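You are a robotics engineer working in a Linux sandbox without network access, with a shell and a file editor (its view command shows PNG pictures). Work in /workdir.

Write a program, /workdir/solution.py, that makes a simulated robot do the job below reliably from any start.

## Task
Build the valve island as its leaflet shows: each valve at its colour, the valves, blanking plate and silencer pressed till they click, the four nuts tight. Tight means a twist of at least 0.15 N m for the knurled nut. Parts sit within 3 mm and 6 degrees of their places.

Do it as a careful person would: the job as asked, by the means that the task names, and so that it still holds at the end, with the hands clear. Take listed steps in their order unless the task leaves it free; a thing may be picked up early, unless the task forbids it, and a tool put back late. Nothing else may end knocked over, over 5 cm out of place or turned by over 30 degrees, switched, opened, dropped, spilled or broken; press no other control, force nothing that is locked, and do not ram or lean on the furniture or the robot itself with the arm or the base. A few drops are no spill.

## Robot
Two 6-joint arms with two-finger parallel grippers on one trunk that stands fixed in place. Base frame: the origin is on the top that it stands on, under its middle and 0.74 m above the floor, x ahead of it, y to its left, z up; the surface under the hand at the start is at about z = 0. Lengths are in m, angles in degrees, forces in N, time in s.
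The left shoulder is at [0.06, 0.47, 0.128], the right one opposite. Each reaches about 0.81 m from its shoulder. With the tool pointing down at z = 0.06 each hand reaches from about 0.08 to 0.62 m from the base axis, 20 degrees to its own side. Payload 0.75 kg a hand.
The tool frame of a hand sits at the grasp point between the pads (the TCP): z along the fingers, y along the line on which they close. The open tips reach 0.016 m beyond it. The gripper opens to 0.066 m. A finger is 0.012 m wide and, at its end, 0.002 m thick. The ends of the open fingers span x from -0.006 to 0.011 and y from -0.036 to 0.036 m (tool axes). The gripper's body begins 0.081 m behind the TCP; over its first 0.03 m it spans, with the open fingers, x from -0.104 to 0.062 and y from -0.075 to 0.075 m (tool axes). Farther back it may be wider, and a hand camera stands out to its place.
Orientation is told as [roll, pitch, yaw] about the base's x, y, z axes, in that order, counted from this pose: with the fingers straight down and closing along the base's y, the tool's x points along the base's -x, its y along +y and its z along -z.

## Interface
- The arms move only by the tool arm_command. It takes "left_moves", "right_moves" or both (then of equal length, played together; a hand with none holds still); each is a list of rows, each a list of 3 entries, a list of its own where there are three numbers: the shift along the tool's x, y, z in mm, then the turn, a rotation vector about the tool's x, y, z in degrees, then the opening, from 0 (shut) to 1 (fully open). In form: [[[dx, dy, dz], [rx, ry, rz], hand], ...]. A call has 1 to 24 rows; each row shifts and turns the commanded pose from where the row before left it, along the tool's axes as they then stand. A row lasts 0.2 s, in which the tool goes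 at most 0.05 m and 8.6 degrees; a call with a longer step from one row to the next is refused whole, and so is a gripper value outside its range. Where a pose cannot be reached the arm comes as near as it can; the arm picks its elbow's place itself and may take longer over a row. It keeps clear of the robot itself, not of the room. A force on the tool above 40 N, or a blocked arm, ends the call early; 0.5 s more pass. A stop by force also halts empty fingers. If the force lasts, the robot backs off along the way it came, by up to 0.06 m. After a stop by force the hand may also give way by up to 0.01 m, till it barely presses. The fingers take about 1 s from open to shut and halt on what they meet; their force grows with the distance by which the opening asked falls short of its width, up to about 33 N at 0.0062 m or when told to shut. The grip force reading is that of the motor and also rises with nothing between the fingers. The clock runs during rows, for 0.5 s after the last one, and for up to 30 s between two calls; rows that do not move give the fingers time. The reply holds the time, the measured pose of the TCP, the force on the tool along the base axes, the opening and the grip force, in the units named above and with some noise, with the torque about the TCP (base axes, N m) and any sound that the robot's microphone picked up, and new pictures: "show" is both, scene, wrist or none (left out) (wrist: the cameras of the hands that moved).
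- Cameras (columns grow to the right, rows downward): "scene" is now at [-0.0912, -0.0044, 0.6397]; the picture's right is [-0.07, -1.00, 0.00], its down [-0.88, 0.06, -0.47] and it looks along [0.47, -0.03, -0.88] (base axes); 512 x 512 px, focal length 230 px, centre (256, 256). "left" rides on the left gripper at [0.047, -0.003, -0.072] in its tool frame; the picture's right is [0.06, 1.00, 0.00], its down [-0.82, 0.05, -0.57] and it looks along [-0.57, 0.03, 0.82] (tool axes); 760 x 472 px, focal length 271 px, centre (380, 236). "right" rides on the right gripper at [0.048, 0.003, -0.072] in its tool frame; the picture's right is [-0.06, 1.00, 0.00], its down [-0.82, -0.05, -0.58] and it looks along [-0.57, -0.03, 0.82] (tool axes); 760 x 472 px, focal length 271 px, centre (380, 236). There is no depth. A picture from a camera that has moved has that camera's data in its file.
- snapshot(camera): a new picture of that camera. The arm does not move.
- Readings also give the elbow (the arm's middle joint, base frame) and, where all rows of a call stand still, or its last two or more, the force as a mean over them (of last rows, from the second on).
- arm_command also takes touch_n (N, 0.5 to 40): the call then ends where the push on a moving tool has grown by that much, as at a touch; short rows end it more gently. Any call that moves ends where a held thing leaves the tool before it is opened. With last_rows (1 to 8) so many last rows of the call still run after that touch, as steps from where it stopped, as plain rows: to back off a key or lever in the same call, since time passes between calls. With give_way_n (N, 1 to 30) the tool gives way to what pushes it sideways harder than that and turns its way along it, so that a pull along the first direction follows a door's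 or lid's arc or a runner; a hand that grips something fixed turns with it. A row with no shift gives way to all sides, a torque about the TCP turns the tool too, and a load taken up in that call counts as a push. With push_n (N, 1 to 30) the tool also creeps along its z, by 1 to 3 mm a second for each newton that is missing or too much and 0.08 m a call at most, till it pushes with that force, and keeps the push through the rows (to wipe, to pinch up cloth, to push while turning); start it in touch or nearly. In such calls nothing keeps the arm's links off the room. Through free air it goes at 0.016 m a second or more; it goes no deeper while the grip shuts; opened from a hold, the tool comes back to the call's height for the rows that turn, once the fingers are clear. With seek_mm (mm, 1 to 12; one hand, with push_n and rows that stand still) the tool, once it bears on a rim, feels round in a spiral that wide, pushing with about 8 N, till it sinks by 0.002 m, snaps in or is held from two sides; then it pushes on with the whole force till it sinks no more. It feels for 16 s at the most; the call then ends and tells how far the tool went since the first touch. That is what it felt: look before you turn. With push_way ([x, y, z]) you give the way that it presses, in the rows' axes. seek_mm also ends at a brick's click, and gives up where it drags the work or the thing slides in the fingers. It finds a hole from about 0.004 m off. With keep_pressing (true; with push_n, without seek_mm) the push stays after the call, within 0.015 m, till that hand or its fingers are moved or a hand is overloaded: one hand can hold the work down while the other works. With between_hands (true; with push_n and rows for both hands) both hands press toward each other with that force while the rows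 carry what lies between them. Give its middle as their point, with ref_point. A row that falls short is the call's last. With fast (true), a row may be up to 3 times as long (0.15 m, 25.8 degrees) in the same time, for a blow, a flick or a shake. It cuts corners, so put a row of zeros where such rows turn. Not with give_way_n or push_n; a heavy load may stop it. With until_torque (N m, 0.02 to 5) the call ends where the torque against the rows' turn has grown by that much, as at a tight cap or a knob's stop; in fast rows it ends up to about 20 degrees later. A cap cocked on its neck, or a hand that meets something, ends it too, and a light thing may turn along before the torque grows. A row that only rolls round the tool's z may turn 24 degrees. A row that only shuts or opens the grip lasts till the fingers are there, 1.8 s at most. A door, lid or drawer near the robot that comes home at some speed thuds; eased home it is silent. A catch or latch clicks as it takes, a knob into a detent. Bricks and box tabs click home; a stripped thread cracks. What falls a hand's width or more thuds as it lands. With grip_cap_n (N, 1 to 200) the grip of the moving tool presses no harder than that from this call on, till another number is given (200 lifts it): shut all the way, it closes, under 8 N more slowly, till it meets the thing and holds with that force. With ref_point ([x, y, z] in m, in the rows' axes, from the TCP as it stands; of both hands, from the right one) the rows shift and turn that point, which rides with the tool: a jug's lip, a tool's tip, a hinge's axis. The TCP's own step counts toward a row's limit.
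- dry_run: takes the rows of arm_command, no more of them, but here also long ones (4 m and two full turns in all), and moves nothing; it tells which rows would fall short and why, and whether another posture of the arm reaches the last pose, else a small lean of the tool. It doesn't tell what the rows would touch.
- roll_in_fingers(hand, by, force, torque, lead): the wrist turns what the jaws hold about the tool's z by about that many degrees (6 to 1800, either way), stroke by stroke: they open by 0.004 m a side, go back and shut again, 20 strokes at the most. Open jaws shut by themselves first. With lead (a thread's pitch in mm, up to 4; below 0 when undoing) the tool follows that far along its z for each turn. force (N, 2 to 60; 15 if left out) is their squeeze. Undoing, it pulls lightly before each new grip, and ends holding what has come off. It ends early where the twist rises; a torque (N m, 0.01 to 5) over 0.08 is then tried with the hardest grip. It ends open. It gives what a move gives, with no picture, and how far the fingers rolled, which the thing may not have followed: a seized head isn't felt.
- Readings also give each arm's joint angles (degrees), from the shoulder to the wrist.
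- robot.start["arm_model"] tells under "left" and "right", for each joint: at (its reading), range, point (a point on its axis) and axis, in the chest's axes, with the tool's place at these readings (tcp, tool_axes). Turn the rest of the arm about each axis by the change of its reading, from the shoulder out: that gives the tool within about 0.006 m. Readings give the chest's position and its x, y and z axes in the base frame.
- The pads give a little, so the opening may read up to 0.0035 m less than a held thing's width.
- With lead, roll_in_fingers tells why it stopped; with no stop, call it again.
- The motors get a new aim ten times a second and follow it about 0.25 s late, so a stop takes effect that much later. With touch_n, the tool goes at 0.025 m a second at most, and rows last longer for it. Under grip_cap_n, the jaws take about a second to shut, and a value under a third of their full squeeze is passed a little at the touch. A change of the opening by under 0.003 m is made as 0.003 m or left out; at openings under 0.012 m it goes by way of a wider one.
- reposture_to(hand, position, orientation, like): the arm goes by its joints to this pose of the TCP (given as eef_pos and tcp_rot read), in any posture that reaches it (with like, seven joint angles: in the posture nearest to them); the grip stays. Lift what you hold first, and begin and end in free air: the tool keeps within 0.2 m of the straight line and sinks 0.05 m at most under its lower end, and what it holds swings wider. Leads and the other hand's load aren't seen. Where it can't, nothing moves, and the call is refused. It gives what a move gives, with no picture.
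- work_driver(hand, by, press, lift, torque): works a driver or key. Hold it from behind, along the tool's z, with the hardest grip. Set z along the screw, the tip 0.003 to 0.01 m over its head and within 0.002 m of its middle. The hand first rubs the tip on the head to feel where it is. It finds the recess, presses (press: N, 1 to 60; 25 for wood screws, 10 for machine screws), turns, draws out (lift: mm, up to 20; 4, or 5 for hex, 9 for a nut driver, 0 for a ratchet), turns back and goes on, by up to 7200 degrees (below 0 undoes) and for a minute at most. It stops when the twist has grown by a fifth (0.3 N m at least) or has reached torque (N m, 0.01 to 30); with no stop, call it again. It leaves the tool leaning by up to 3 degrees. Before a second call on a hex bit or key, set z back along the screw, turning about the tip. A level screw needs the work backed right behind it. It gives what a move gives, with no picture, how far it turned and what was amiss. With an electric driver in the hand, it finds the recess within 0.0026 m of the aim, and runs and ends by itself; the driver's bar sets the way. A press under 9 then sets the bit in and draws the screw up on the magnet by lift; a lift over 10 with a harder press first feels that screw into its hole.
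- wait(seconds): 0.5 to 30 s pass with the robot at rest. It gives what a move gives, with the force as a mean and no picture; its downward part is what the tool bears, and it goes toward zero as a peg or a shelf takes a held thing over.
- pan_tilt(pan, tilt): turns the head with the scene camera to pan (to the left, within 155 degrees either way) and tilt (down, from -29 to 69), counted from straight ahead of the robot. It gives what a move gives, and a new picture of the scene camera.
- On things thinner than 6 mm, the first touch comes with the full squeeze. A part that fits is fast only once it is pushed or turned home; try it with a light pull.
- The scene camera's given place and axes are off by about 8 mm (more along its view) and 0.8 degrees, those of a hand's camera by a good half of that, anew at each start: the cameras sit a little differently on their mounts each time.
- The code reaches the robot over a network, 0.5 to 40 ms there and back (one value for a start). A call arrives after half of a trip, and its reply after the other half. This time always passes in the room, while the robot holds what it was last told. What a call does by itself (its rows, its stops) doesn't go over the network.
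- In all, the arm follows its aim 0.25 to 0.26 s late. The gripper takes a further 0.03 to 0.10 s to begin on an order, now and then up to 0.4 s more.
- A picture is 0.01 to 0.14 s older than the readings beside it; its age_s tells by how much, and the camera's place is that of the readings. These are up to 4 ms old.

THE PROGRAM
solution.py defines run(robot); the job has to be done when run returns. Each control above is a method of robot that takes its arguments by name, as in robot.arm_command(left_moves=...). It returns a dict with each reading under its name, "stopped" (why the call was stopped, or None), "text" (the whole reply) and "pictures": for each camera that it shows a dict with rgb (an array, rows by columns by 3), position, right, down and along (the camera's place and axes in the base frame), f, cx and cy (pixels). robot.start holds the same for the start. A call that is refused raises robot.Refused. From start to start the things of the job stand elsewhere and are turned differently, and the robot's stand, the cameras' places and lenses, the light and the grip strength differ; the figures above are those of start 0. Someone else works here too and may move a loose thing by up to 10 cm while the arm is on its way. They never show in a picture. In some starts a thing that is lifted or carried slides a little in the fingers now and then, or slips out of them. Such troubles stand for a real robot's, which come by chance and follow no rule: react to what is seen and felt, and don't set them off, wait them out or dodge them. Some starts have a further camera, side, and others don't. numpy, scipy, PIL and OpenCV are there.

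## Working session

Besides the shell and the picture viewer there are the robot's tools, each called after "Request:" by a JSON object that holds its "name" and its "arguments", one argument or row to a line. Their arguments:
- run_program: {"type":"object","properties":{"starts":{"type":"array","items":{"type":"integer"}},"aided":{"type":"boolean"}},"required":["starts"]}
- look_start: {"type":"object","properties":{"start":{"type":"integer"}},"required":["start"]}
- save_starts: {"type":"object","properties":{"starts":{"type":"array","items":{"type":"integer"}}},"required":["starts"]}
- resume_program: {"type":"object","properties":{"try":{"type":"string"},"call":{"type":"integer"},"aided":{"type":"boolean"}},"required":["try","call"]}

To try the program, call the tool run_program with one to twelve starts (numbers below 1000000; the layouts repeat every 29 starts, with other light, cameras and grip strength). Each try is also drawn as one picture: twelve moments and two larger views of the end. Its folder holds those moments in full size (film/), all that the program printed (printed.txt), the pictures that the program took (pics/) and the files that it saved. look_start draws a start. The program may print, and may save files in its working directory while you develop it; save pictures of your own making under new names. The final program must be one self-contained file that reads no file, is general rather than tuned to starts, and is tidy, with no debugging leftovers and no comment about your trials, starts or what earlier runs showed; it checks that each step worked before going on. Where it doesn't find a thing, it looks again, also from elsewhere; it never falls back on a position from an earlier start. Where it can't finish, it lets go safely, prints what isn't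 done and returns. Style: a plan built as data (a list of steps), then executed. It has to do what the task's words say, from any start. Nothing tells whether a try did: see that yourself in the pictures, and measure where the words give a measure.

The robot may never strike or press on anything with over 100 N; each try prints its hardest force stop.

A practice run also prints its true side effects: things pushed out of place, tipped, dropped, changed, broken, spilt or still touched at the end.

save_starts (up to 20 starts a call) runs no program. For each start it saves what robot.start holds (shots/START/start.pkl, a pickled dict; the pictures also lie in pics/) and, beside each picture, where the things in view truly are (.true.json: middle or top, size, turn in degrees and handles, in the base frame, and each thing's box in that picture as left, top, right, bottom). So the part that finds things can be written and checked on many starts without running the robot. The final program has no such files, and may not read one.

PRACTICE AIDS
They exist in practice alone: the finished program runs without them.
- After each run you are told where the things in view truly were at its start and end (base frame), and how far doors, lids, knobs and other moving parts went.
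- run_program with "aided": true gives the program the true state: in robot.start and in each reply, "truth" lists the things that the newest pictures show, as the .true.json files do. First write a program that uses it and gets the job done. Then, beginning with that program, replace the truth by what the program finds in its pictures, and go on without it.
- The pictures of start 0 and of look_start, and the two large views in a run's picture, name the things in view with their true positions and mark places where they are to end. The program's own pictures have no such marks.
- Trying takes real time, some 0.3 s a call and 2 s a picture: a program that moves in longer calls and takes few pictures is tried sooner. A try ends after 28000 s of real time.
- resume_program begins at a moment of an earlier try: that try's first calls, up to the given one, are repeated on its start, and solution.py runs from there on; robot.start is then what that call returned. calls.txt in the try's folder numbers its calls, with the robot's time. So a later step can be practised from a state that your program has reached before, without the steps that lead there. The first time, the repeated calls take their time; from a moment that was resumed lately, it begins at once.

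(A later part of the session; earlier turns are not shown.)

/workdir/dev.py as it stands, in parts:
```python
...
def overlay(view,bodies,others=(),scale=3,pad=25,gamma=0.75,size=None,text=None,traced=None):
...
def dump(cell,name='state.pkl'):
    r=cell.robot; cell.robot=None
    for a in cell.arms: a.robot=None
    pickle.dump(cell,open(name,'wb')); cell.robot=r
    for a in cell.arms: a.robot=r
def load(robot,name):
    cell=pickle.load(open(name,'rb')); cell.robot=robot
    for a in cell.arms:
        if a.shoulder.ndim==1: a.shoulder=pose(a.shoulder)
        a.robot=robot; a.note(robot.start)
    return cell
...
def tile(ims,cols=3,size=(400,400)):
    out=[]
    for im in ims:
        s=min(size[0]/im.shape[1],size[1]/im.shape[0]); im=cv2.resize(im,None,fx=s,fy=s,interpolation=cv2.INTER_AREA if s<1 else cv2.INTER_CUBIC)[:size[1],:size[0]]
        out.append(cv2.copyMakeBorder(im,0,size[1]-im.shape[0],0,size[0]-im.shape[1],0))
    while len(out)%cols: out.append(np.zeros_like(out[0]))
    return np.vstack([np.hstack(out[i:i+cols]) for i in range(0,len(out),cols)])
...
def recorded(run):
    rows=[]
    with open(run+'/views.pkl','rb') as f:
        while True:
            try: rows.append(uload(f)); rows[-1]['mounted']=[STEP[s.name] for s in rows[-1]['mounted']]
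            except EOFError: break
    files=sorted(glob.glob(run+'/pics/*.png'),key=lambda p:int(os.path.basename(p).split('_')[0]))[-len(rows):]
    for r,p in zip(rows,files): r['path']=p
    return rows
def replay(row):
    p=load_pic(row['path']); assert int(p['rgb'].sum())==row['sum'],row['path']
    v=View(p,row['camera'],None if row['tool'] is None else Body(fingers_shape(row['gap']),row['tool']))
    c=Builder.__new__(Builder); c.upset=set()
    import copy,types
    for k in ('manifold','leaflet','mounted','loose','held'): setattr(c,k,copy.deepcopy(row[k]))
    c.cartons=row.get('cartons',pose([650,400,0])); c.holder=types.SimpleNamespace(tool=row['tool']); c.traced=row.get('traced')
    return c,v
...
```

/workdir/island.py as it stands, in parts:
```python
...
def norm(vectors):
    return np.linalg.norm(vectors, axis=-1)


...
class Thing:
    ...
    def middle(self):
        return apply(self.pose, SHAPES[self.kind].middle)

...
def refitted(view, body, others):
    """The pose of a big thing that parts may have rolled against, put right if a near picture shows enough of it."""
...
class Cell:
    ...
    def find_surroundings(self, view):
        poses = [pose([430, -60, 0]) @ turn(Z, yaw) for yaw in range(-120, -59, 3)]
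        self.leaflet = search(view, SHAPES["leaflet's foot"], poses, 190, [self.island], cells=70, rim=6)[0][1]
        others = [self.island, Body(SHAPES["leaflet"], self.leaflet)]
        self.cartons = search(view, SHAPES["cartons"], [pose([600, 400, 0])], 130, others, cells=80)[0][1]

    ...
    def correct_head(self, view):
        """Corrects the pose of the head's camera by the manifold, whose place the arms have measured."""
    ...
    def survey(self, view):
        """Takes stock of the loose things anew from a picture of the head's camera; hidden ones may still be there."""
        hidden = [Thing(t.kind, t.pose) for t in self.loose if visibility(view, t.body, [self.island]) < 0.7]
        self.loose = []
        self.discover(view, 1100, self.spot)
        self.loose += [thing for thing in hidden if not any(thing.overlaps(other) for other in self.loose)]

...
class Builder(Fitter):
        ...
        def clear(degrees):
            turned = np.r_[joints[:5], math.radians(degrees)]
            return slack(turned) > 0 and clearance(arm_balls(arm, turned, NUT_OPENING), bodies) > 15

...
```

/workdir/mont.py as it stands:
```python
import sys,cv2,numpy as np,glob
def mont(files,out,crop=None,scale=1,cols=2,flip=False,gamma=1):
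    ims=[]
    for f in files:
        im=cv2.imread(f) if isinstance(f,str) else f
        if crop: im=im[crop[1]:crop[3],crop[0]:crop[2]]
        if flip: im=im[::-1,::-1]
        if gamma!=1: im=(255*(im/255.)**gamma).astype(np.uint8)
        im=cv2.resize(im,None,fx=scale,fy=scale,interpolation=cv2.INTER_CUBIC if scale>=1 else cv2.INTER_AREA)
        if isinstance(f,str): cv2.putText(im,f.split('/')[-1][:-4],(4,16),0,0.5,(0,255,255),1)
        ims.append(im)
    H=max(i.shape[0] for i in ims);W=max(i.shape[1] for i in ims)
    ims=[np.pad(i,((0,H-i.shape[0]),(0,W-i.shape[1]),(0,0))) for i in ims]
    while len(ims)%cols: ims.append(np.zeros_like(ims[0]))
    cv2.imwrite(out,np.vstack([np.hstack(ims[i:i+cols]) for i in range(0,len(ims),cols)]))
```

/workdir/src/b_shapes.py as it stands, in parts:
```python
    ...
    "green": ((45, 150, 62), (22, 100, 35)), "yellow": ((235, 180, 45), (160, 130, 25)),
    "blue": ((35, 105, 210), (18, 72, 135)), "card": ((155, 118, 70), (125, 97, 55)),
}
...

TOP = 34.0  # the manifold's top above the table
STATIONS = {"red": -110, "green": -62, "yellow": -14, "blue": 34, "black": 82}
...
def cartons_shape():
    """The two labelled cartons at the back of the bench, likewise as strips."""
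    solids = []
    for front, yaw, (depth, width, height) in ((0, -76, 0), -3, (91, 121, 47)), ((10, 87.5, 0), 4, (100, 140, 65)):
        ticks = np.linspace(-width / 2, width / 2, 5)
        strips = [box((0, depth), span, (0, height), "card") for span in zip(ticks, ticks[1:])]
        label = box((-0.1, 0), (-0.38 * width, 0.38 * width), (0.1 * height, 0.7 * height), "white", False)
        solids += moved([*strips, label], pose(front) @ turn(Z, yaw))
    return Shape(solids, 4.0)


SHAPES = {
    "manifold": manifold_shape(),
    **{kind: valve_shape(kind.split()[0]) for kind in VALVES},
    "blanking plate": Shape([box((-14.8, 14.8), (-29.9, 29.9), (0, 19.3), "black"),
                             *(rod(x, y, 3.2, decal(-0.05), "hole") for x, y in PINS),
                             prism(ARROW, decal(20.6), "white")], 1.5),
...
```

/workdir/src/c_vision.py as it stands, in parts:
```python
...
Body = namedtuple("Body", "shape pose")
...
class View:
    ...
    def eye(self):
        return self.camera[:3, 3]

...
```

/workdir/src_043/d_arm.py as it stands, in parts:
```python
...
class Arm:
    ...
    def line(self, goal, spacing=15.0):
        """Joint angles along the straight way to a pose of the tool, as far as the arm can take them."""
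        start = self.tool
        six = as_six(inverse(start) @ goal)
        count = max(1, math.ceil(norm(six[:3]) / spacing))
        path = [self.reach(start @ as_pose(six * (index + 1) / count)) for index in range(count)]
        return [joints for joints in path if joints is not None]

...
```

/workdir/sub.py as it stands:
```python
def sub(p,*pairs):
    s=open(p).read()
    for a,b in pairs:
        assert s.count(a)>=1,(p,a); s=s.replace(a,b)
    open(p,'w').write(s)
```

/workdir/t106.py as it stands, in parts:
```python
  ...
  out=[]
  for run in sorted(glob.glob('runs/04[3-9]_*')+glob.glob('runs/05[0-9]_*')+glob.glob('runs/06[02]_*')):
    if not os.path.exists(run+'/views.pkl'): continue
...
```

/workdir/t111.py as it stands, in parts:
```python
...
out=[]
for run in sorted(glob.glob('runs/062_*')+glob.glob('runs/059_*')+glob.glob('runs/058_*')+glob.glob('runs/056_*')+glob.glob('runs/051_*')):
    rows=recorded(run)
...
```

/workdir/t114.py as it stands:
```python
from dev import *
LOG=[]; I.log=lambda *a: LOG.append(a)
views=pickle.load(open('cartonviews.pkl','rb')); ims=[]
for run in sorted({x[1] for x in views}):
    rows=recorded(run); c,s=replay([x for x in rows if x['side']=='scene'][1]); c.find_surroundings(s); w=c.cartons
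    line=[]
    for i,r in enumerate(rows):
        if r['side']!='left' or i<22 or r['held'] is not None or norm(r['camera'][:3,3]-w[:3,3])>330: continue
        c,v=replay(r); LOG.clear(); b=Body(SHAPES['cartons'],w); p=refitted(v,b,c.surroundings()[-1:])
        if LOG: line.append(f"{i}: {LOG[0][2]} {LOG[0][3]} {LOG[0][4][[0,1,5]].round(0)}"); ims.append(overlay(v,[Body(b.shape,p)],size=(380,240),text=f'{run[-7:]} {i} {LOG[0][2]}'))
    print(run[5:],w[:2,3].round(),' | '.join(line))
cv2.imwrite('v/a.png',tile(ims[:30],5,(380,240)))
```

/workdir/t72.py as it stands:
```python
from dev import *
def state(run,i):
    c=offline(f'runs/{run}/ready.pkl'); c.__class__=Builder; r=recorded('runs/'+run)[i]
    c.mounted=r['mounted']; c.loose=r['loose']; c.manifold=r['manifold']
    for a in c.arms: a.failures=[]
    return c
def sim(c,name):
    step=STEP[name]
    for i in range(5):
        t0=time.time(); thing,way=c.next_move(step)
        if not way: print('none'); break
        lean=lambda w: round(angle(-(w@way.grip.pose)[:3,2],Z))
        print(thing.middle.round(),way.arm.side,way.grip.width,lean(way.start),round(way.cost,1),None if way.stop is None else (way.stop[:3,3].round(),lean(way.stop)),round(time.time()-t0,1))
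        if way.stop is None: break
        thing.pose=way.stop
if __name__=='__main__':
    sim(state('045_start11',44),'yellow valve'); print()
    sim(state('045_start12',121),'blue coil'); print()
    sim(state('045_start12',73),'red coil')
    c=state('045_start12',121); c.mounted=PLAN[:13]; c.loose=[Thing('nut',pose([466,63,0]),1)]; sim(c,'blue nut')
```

View /workdir/v/a.png

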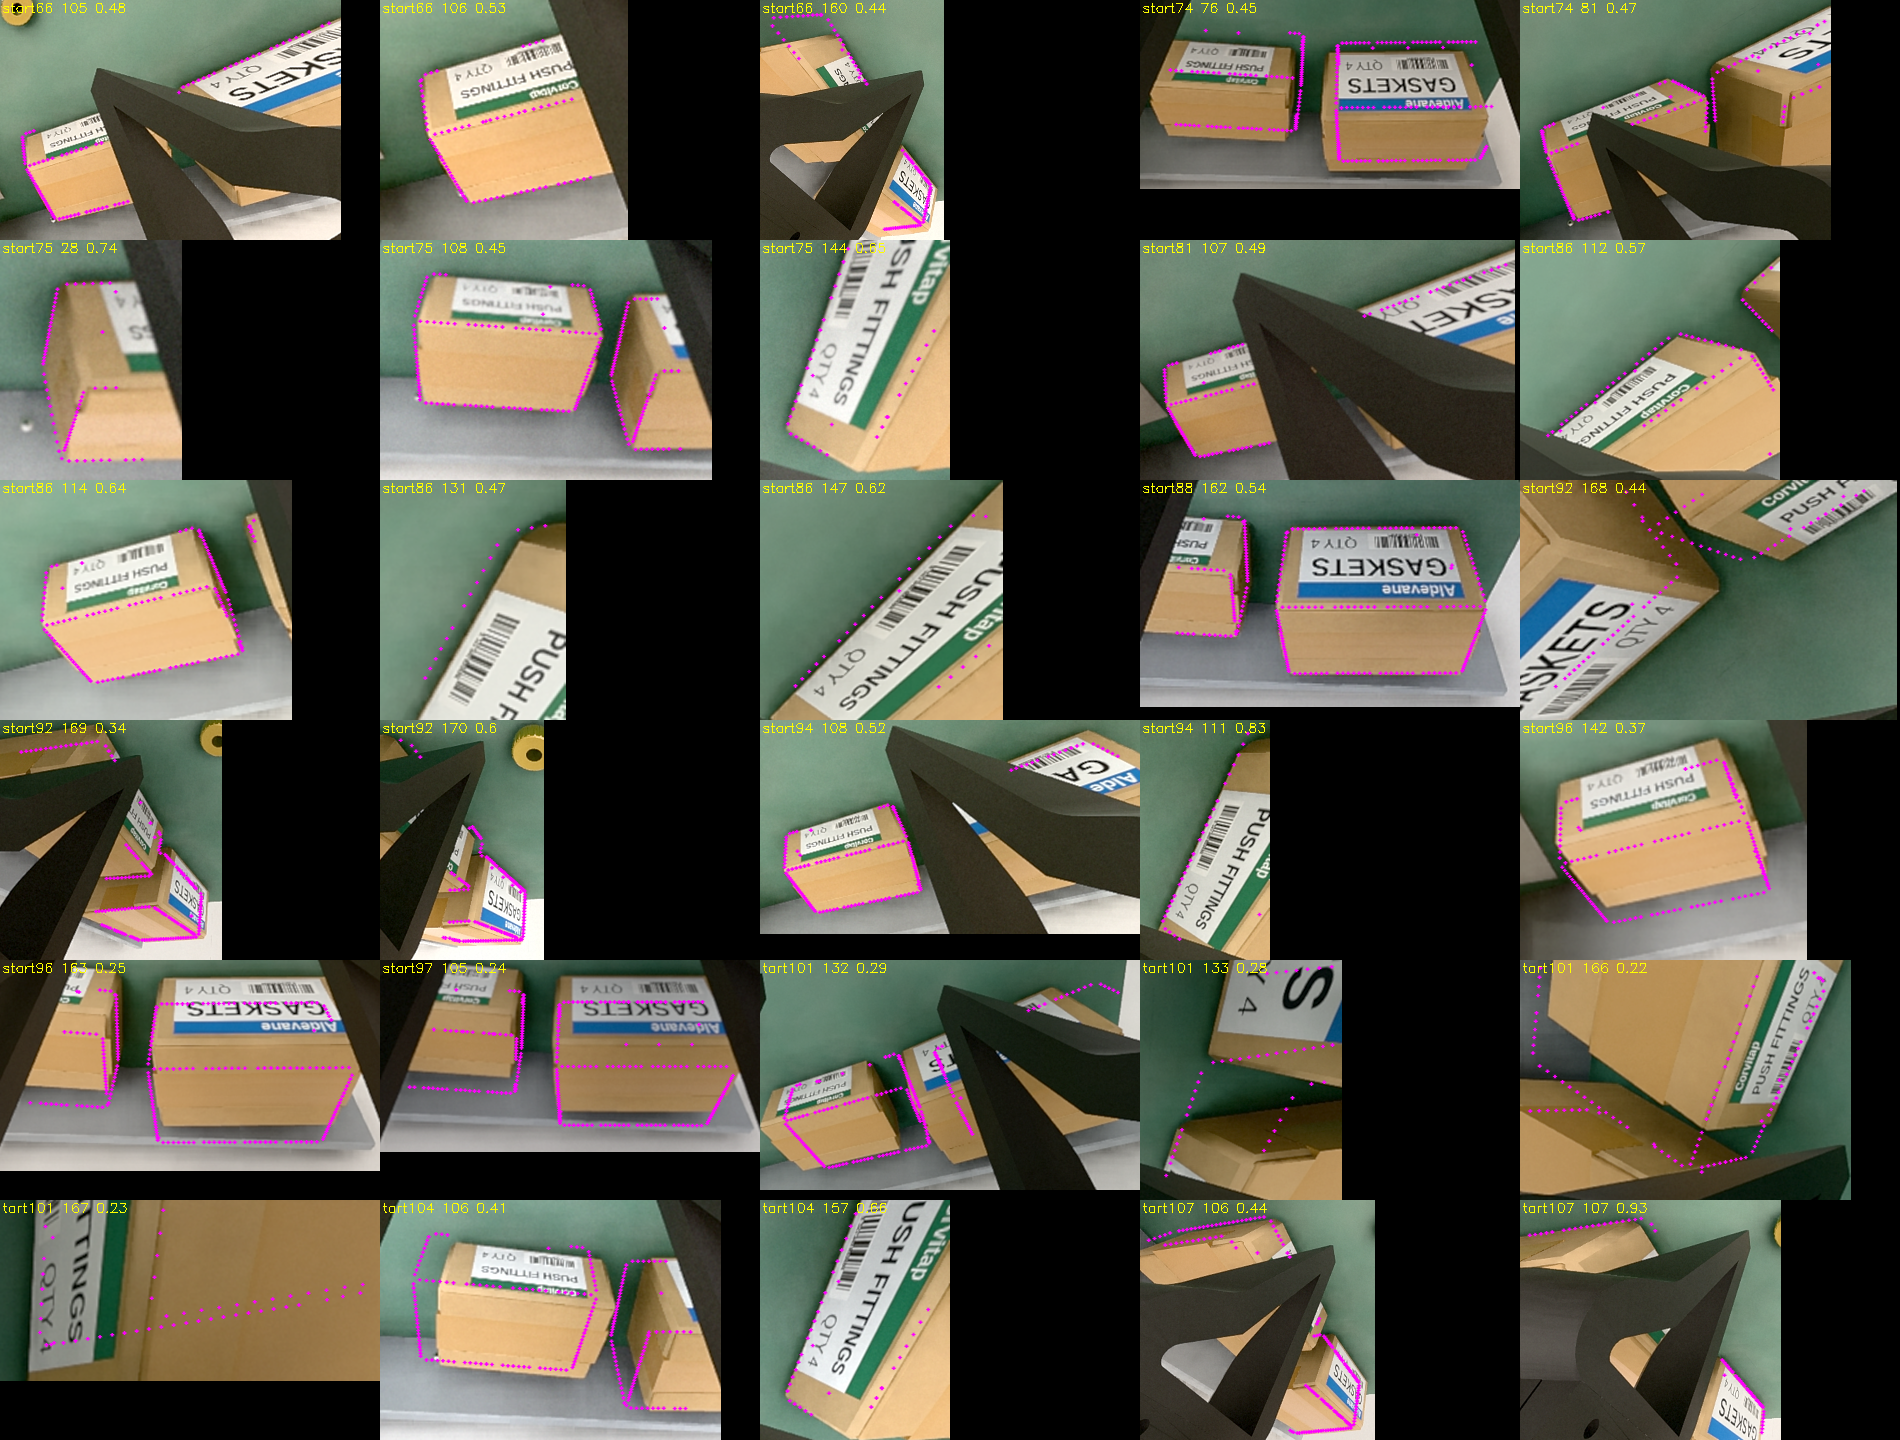

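```bash
cd /workdir && python - <<'E'
from sub import sub
sub('src/b_shapes.py',('"card": ((155, 118, 70), (125, 97, 55))','"card": ((150, 115, 68), (135, 105, 62))'),('(0.1 * height, 0.7 * height)','(0.25 * height, 0.75 * height)'))
sub('t114.py',("[x for x in rows if x['side']=='scene'][1]); c.find_surroundings(s)","[x for x in rows if x['side']=='scene'][1]); c.head_error=np.eye(4); c.correct_head(s); c.find_surroundings(s)"))
E
sh build.sh; python t114.py
```

```text
051_start66 [642. 354.] 105: 0.58 52 [-0.  3. -0.] | 160: 0.66 77 [-6.  3.  0.]
051_start74 [596. 350.] 81: 0.54 62 [ 6.  4. -0.]
051_start75 [592. 458.] 108: 0.45 73 [-2. -2.  1.] | 144: 0.96 24 [-1.  1.  0.]
056_start81 [650. 362.] 107: 0.72 62 [-5. -5.  1.]
056_start86 [633. 350.] 112: 0.86 44 [10.  4. -0.]
056_start88 [642. 350.] 
058_start92 [638. 454.] 168: 0.48 30 [ 1.  2. -0.] | 169: 0.53 73 [-5.  6. -0.] | 170: 0.45 43 [-4.  8. -0.]
058_start93 [650. 454.] 163: 0.95 38 [-4. -1. -0.]
058_start94 [646. 367.] 108: 0.66 89 [ 3. -3. -1.] | 111: 0.86 24 [1. 3. 1.]
058_start96 [646. 350.] 142: 0.52 66 [-4.  2.  0.] | 163: 0.65 107 [-10.  -2.   0.]
058_start97 [646. 404.] 105: 0.59 109 [-7. -4. -0.] | 125: 0.63 24 [-6. -2.  0.]
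059_start101 [654. 362.] 132: 0.48 89 [-11. -11.   1.] | 133: 0.72 34 [-16.  -8.   0.] | 165: 0.53 25 [-9. -5.  0.] | 166: 0.64 57 [-9. -8.  0.] | 167: 0.74 28 [-8. -6. -1.]
059_start102 [650. 450.] 
059_start104 [592. 454.] 106: 0.61 102 [11.  3. -1.] | 157: 0.89 24 [10.  3. -1.]
062_start107 [642. 450.] 105: 0.66 38 [-6. -4. -0.] | 106: 0.55 70 [-7.  4. -0.] | 107: 0.89 54 [-7.  5. -0.]
062_start111 [646. 513.] 
062_start113 [638. 342.] 141: 0.91 21 [14. 11. -1.]
```

View /workdir/v/a.png

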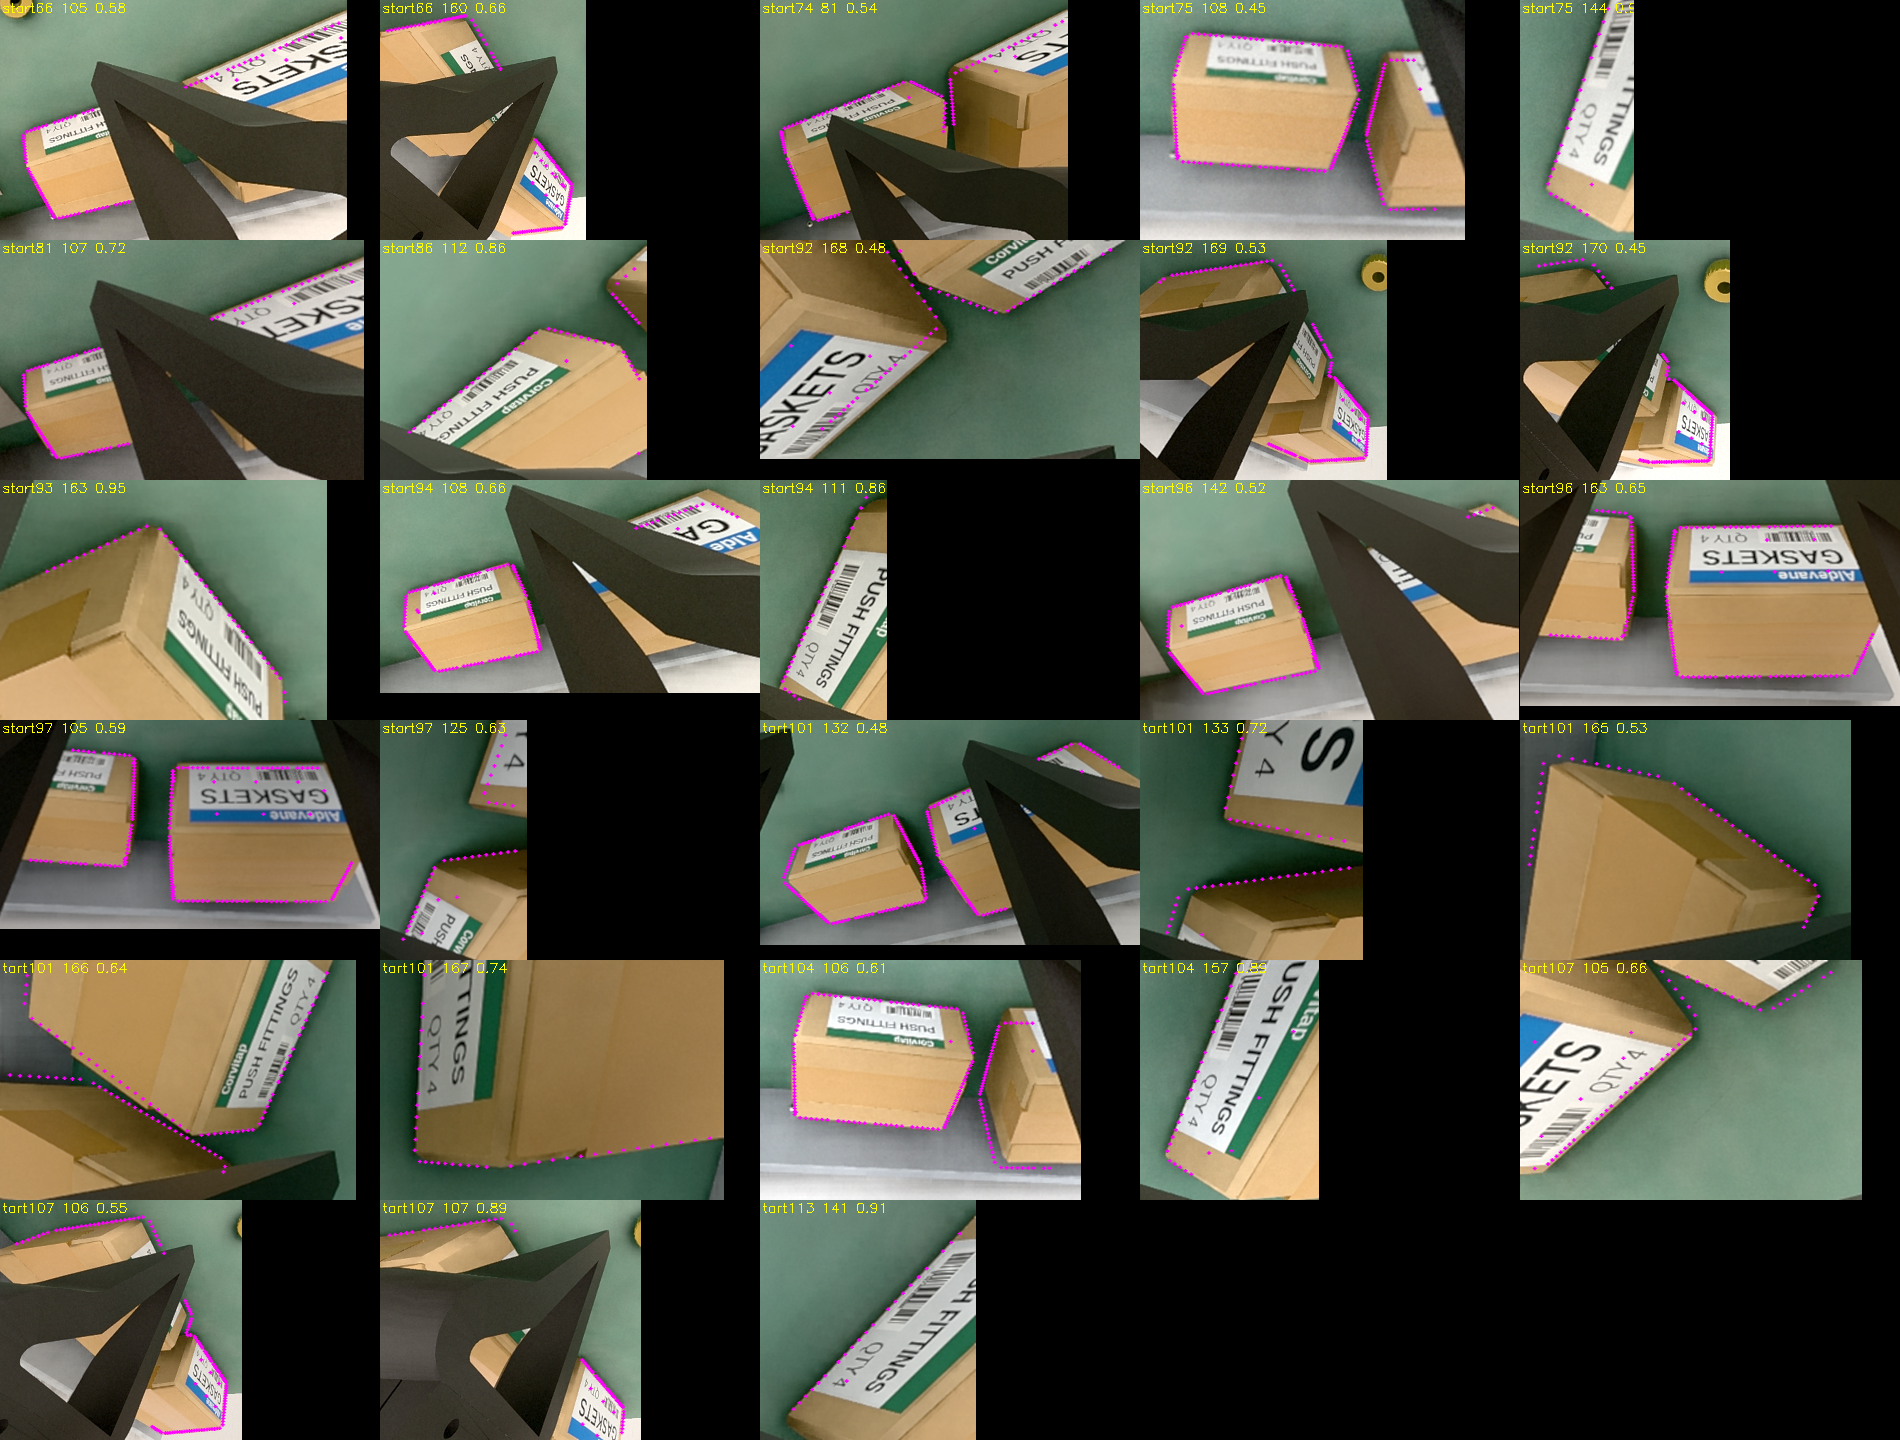

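```bash
cd /workdir && python - <<'E'
from sub import sub
sub('src/b_shapes.py',('((10, 87.5, 0), 4','((6, 87.5, 0), 4'))
E
sh build.sh; cat > t115.py <<'E'
from dev import *
I.log=lambda *a: None
ims=[]; k=int(sys.argv[1])
for run in sorted(glob.glob('runs/05[0-9]_*')+glob.glob('runs/062_*'))[k::2]:
    if not os.path.exists(run+'/views.pkl'): continue
    rows=recorded(run); idx=[i for i,x in enumerate(rows) if x['side']=='scene']
    if len(idx)<3 or idx[0]!=0: continue
    c,s=replay(rows[0]); c.manifold=rows[idx[1]]['manifold']; c.find_surroundings(s); w0=c.cartons
    c,s=replay(rows[idx[1]]); c.head_error=np.eye(4); c.correct_head(s); c.find_surroundings(s); t=time.time(); c.survey(s)
    old=rows[idx[1]+1]['loose']
    diff=[('+',t.kind,t.middle.round()[:2].tolist()) for t in c.loose if not any(o.kind==t.kind and norm(o.middle-t.middle)<8 for o in old)]+[('-',t.kind,t.middle.round()[:2].tolist()) for t in old if not any(o.kind==t.kind and norm(o.middle-t.middle)<8 for o in c.loose)]
    print(run[5:],w0[:2,3].round(),c.cartons[:2,3].round(),len(old),len(c.loose),diff,'%.0fs'%(time.time()-t))
    ims.append(overlay(s,[Body(SHAPES['cartons'],c.cartons)],size=(240,140),pad=8,text=run[-7:]))
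pickle.dump(ims,open(f'ims{k}.pkl','wb'))
E
(python t115.py 0 > o1.txt & python t115.py 1 > o2.txt; wait); cat o1.txt o2.txt | sort; python -c "
from dev import *
cv2.imwrite('v/a.png',tile(pickle.load(open('ims0.pkl','rb'))+pickle.load(open('ims1.pkl','rb')),8,(240,140)))"
```

```text
050_start58 [650. 346.] [650. 350.] 15 15 [] 12s
050_start59 [679. 371.] [658. 358.] 6 4 [('-', 'coil', [357.0, -163.0]), ('-', 'silencer', [442.0, -409.0])] 10s
050_start60 [633. 334.] [642. 350.] 15 15 [] 12s
050_start61 [654. 350.] [650. 363.] 12 12 [] 12s
050_start62 [621. 350.] [642. 354.] 15 15 [] 15s
050_start63 [642. 462.] [637. 454.] 19 15 [('-', 'blue valve', [344.0, -604.0]), ('-', 'blue valve', [419.0, -601.0]), ('-', 'blue valve', [228.0, -606.0]), ('-', 'blue valve', [494.0, -599.0])] 12s
051_start65 [646. 367.] [646. 367.] 15 15 [] 15s
051_start66 [642. 342.] [642. 350.] 14 14 [] 12s
051_start71 [629. 342.] [642. 350.] 15 15 [] 13s
051_start74 [583. 363.] [600. 350.] 14 15 [('+', 'silencer', [445.0, -431.0])] 15s
051_start75 [600. 471.] [592. 458.] 17 15 [('-', 'silencer', [595.0, 346.0]), ('-', 'silencer', [599.0, 390.0])] 12s
051_start76 [671. 454.] [654. 454.] 15 15 [] 15s
054_start78 [646. 454.] [646. 450.] 20 15 [('-', 'blue valve', [339.0, -597.0]), ('-', 'blue valve', [417.0, -597.0]), ('-', 'blue valve', [223.0, -595.0]), ('-', 'blue valve', [495.0, -597.0]), ('-', 'blue valve', [288.0, -599.0])] 12s
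056_start79 [650. 412.] [646. 400.] 15 15 [] 13s
056_start81 [671. 350.] [654. 363.] 15 15 [] 12s
056_start85 [679. 367.] [662. 346.] 14 14 [] 13s
056_start86 [621. 338.] [633. 350.] 15 15 [] 12s
056_start87 [658. 354.] [658. 354.] 15 15 [] 13s
056_start88 [642. 363.] [646. 350.] 15 15 [] 13s
056_start89 [637. 346.] [637. 346.] 15 15 [] 14s
056_start90 [629. 338.] [633. 354.] 15 15 [] 13s
058_start91 [642. 354.] [646. 363.] 15 15 [] 14s
058_start92 [646. 471.] [637. 454.] 15 15 [] 12s
058_start93 [662. 462.] [650. 454.] 15 15 [] 12s
058_start94 [650. 375.] [646. 367.] 15 15 [] 13s
058_start95 [666. 342.] [646. 350.] 14 14 [] 13s
058_start96 [662. 346.] [646. 350.] 15 15 [] 12s
058_start97 [671. 404.] [650. 408.] 15 15 [] 12s
058_start98 [625. 363.] [642. 342.] 15 15 [] 12s
059_start100 [650. 342.] [646. 350.] 15 15 [] 13s
059_start101 [650. 383.] [654. 363.] 15 15 [] 21s
059_start102 [662. 462.] [654. 450.] 15 15 [] 15s
059_start103 [633. 358.] [608. 354.] 15 15 [] 12s
059_start104 [596. 442.] [592. 454.] 17 15 [('-', 'silencer', [597.0, 345.0]), ('-', 'silencer', [599.0, 386.0])] 12s
059_start105 [646. 437.] [650. 450.] 15 15 [] 12s
059_start106 [658. 354.] [642. 354.] 15 15 [] 12s
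059_start99 [658. 367.] [646. 350.] 15 15 [] 13s
062_start107 [650. 450.] [642. 446.] 15 15 [] 11s
062_start108 [650. 417.] [646. 404.] 15 15 [] 13s
062_start109 [538. 458.] [550. 454.] 15 15 [] 13s
062_start110 [625. 334.] [642. 346.] 15 15 [] 12s
062_start111 [675. 529.] [646. 512.] 17 16 [('-', 'silencer', [597.0, -182.0])] 20s
062_start112 [592. 350.] [596. 354.] 15 15 [] 12s
062_start113 [629. 346.] [642. 342.] 15 15 [] 12s
062_start114 [617. 346.] [637. 338.] 14 14 [] 11s
```

View /workdir/v/a.png

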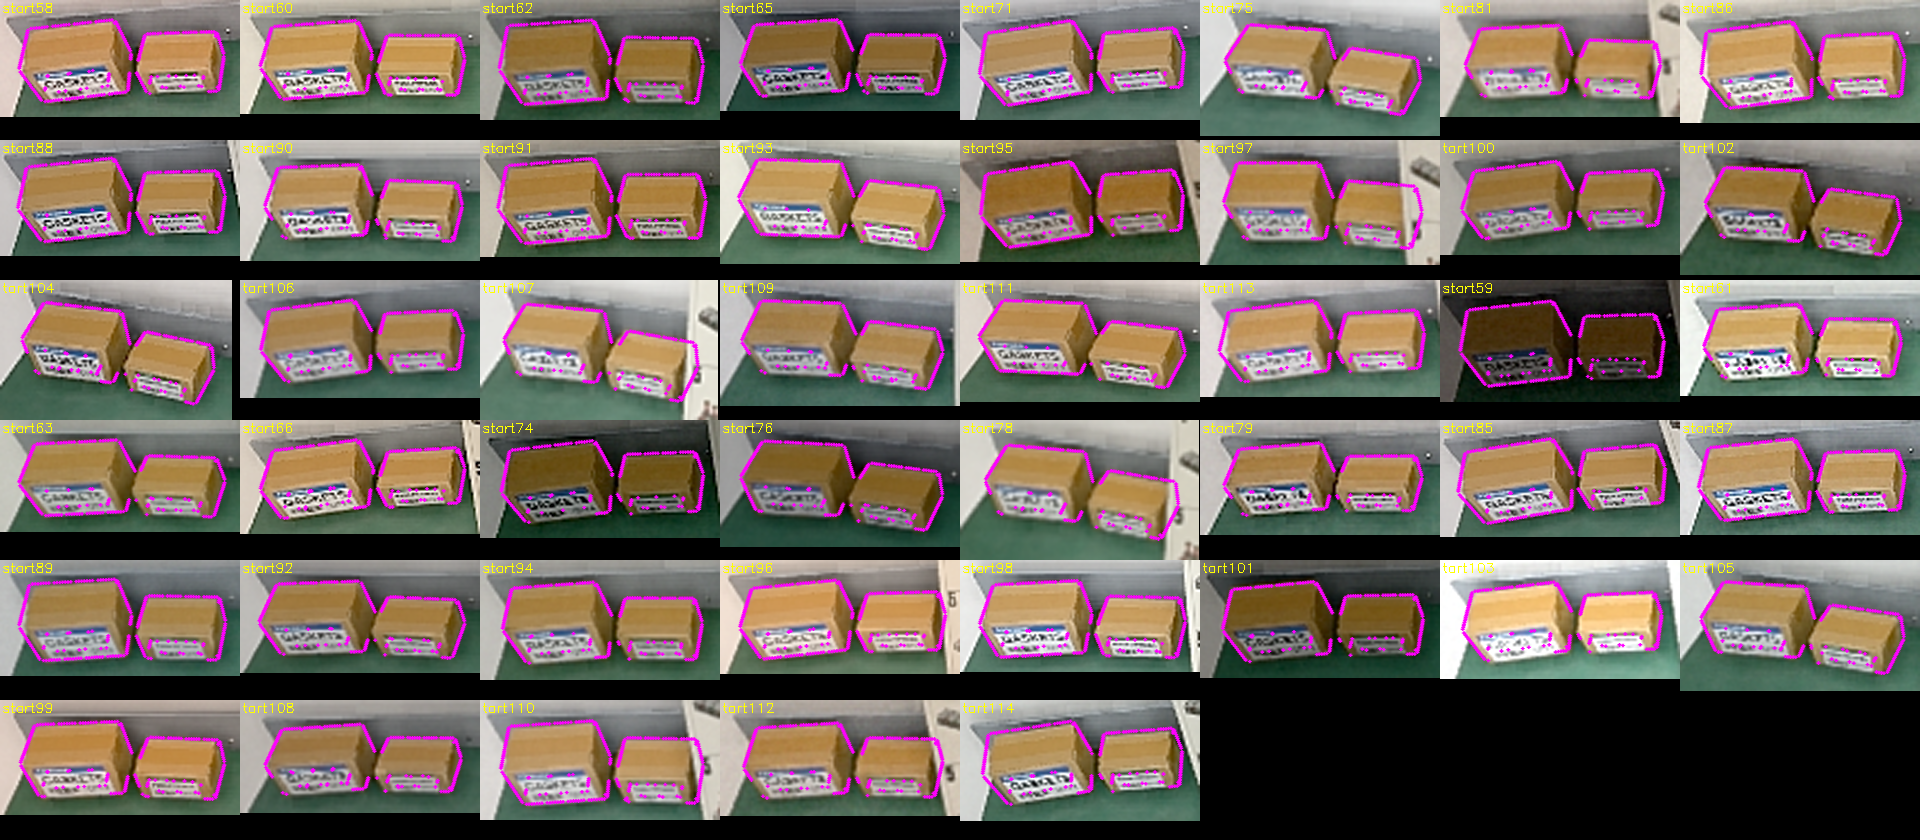

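```bash
cd /workdir && cat > t116.py <<'E'
from dev import *
LOG=[]; I.log=lambda *a: LOG.append(a)
ims=[]
for run in sorted(glob.glob('runs/062_*')+glob.glob('runs/059_*')):
    rows=recorded(run); line=[]
    for i,r in enumerate(rows):
        if r['side']=='scene' or i<22 or r['held'] is not None or (r['gap']<60): continue
        if len(line)>=9: break
        c,v=replay(r); LOG.clear(); b=Body(SHAPES['leaflet'],c.leaflet); p=refitted(v,b,[c.island])
        if LOG:
            line.append(f"{LOG[0][2]} {LOG[0][3]} {LOG[0][4][[0,1,5]].round(0)}")
            if len(line)<3: ims.append(overlay(v,[Body(b.shape,p)],[c.island],size=(380,240),text=f'{run[-7:]} {i} {LOG[0][2]}'))
    print(run[5:],' | '.join(line))
cv2.imwrite('v/a.png',tile(ims[:30],5,(380,240)))
E
time python t116.py; cat t85.py | head -20
```

```text
059_start100 0.87 27 [-16.   4.   0.] | 0.88 36 [1. 7. 0.] | 0.79 42 [1. 7. 0.] | 0.95 53 [ 2. 10.  0.] | 1.0 27 [7. 7. 0.] | 0.97 34 [-9.  7.  0.]
059_start101 0.87 96 [-2. 10.  0.] | 0.98 83 [17. 10.  0.] | 0.92 37 [ 4. 11.  0.] | 0.85 22 [ 3. 10.  1.] | 0.88 58 [-1. 12.  1.]
059_start102 0.82 63 [ 7. 11.  2.] | 0.7 43 [3. 8. 2.] | 0.85 39 [2. 6. 1.]
059_start103 1.0 50 [-16.  10.  -1.] | 0.92 23 [-5.  4. -0.] | 0.92 93 [-7.  6. -1.]
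059_start104 0.56 32 [-2.  6.  2.] | 0.5 9 [-9. 13.  0.] | 0.44 40 [ 1. 19.  0.]
059_start105 0.63 24 [ 6. 12.  0.] | 0.57 12 [ 3. 12.  0.] | 0.94 88 [-0. 10. -1.] | 0.98 57 [-16.  12.  -1.] | 0.75 61 [ 1.  8. -0.] | 0.61 22 [ 8. 13.  0.] | 0.81 89 [ 0. 11. -1.] | 0.83 57 [-4. 11. -1.] | 0.77 36 [-4. 13. -1.]
059_start106 
059_start99 0.71 20 [-14.   8.   1.] | 0.8 75 [ 0. 10.  1.] | 0.98 44 [-1. 12.  1.] | 0.96 43 [-1. 12.  1.] | 0.79 44 [0. 9. 1.] | 0.74 43 [5. 8. 1.]
062_start107 0.65 42 [ 1. 10.  0.]
062_start108 0.95 57 [ 1. 10.  0.] | 0.85 40 [-5. 11.  0.]
062_start109 1.0 60 [3. 7. 1.] | 0.78 108 [-17.   9.   0.] | 0.89 101 [3. 6. 1.] | 0.8 60 [4. 7. 1.]
062_start110 0.57 29 [ 2. 17.  0.]
062_start111 
062_start112 0.71 24 [3. 6. 0.] | 0.78 36 [ 8. 12.  1.] | 0.48 14 [3. 5. 0.]
062_start113 0.76 31 [ 7.  8. -0.] | 0.86 31 [-13.  15.   0.] | 1.0 44 [-5. 14. -0.] | 0.96 77 [-5. 15. -1.] | 0.77 36 [-4. 13. -0.]
062_start114 1.0 45 [ 3. 14.  0.] | 1.0 30 [-8. 16. -0.] | 0.88 97 [ 7. 16.  0.]
from t72 import *
I.log=lambda *a:0
def chain_of(c,name):
    step=STEP[name]; out=[]
    for i in range(6):
        thing,way=c.next_move(step)
        if not way: return out+['NONE']
        lean=lambda w: round(angle(-(w@way.grip.pose)[:3,2],Z))
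        out.append('%s%d/%d'%(way.arm.side[0],way.grip.width,lean(way.start))+('' if way.stop is None else '>%d'%lean(way.stop)+str((way.stop[2,:3]).round().astype(int)).replace(' ','')))
        if way.stop is None: return out
        thing.pose=way.stop
    return out+['LOOP']
if __name__=='__main__':
  rng=np.random.default_rng(int(sys.argv[1]))
  for run in sys.argv[2:]:
    c=state(run,30)
    for name in ('green valve','silencer','blanking plate','green coil','green nut'):
        s=STEP[name]; c.mounted=PLAN[:PLAN.index(s)]
        for up in UPS[s.kind][0][1:]+UPS[s.kind][1]:
            while True:
real	0m24.402s
user	0m21.797s
sys	0m0.850s
```

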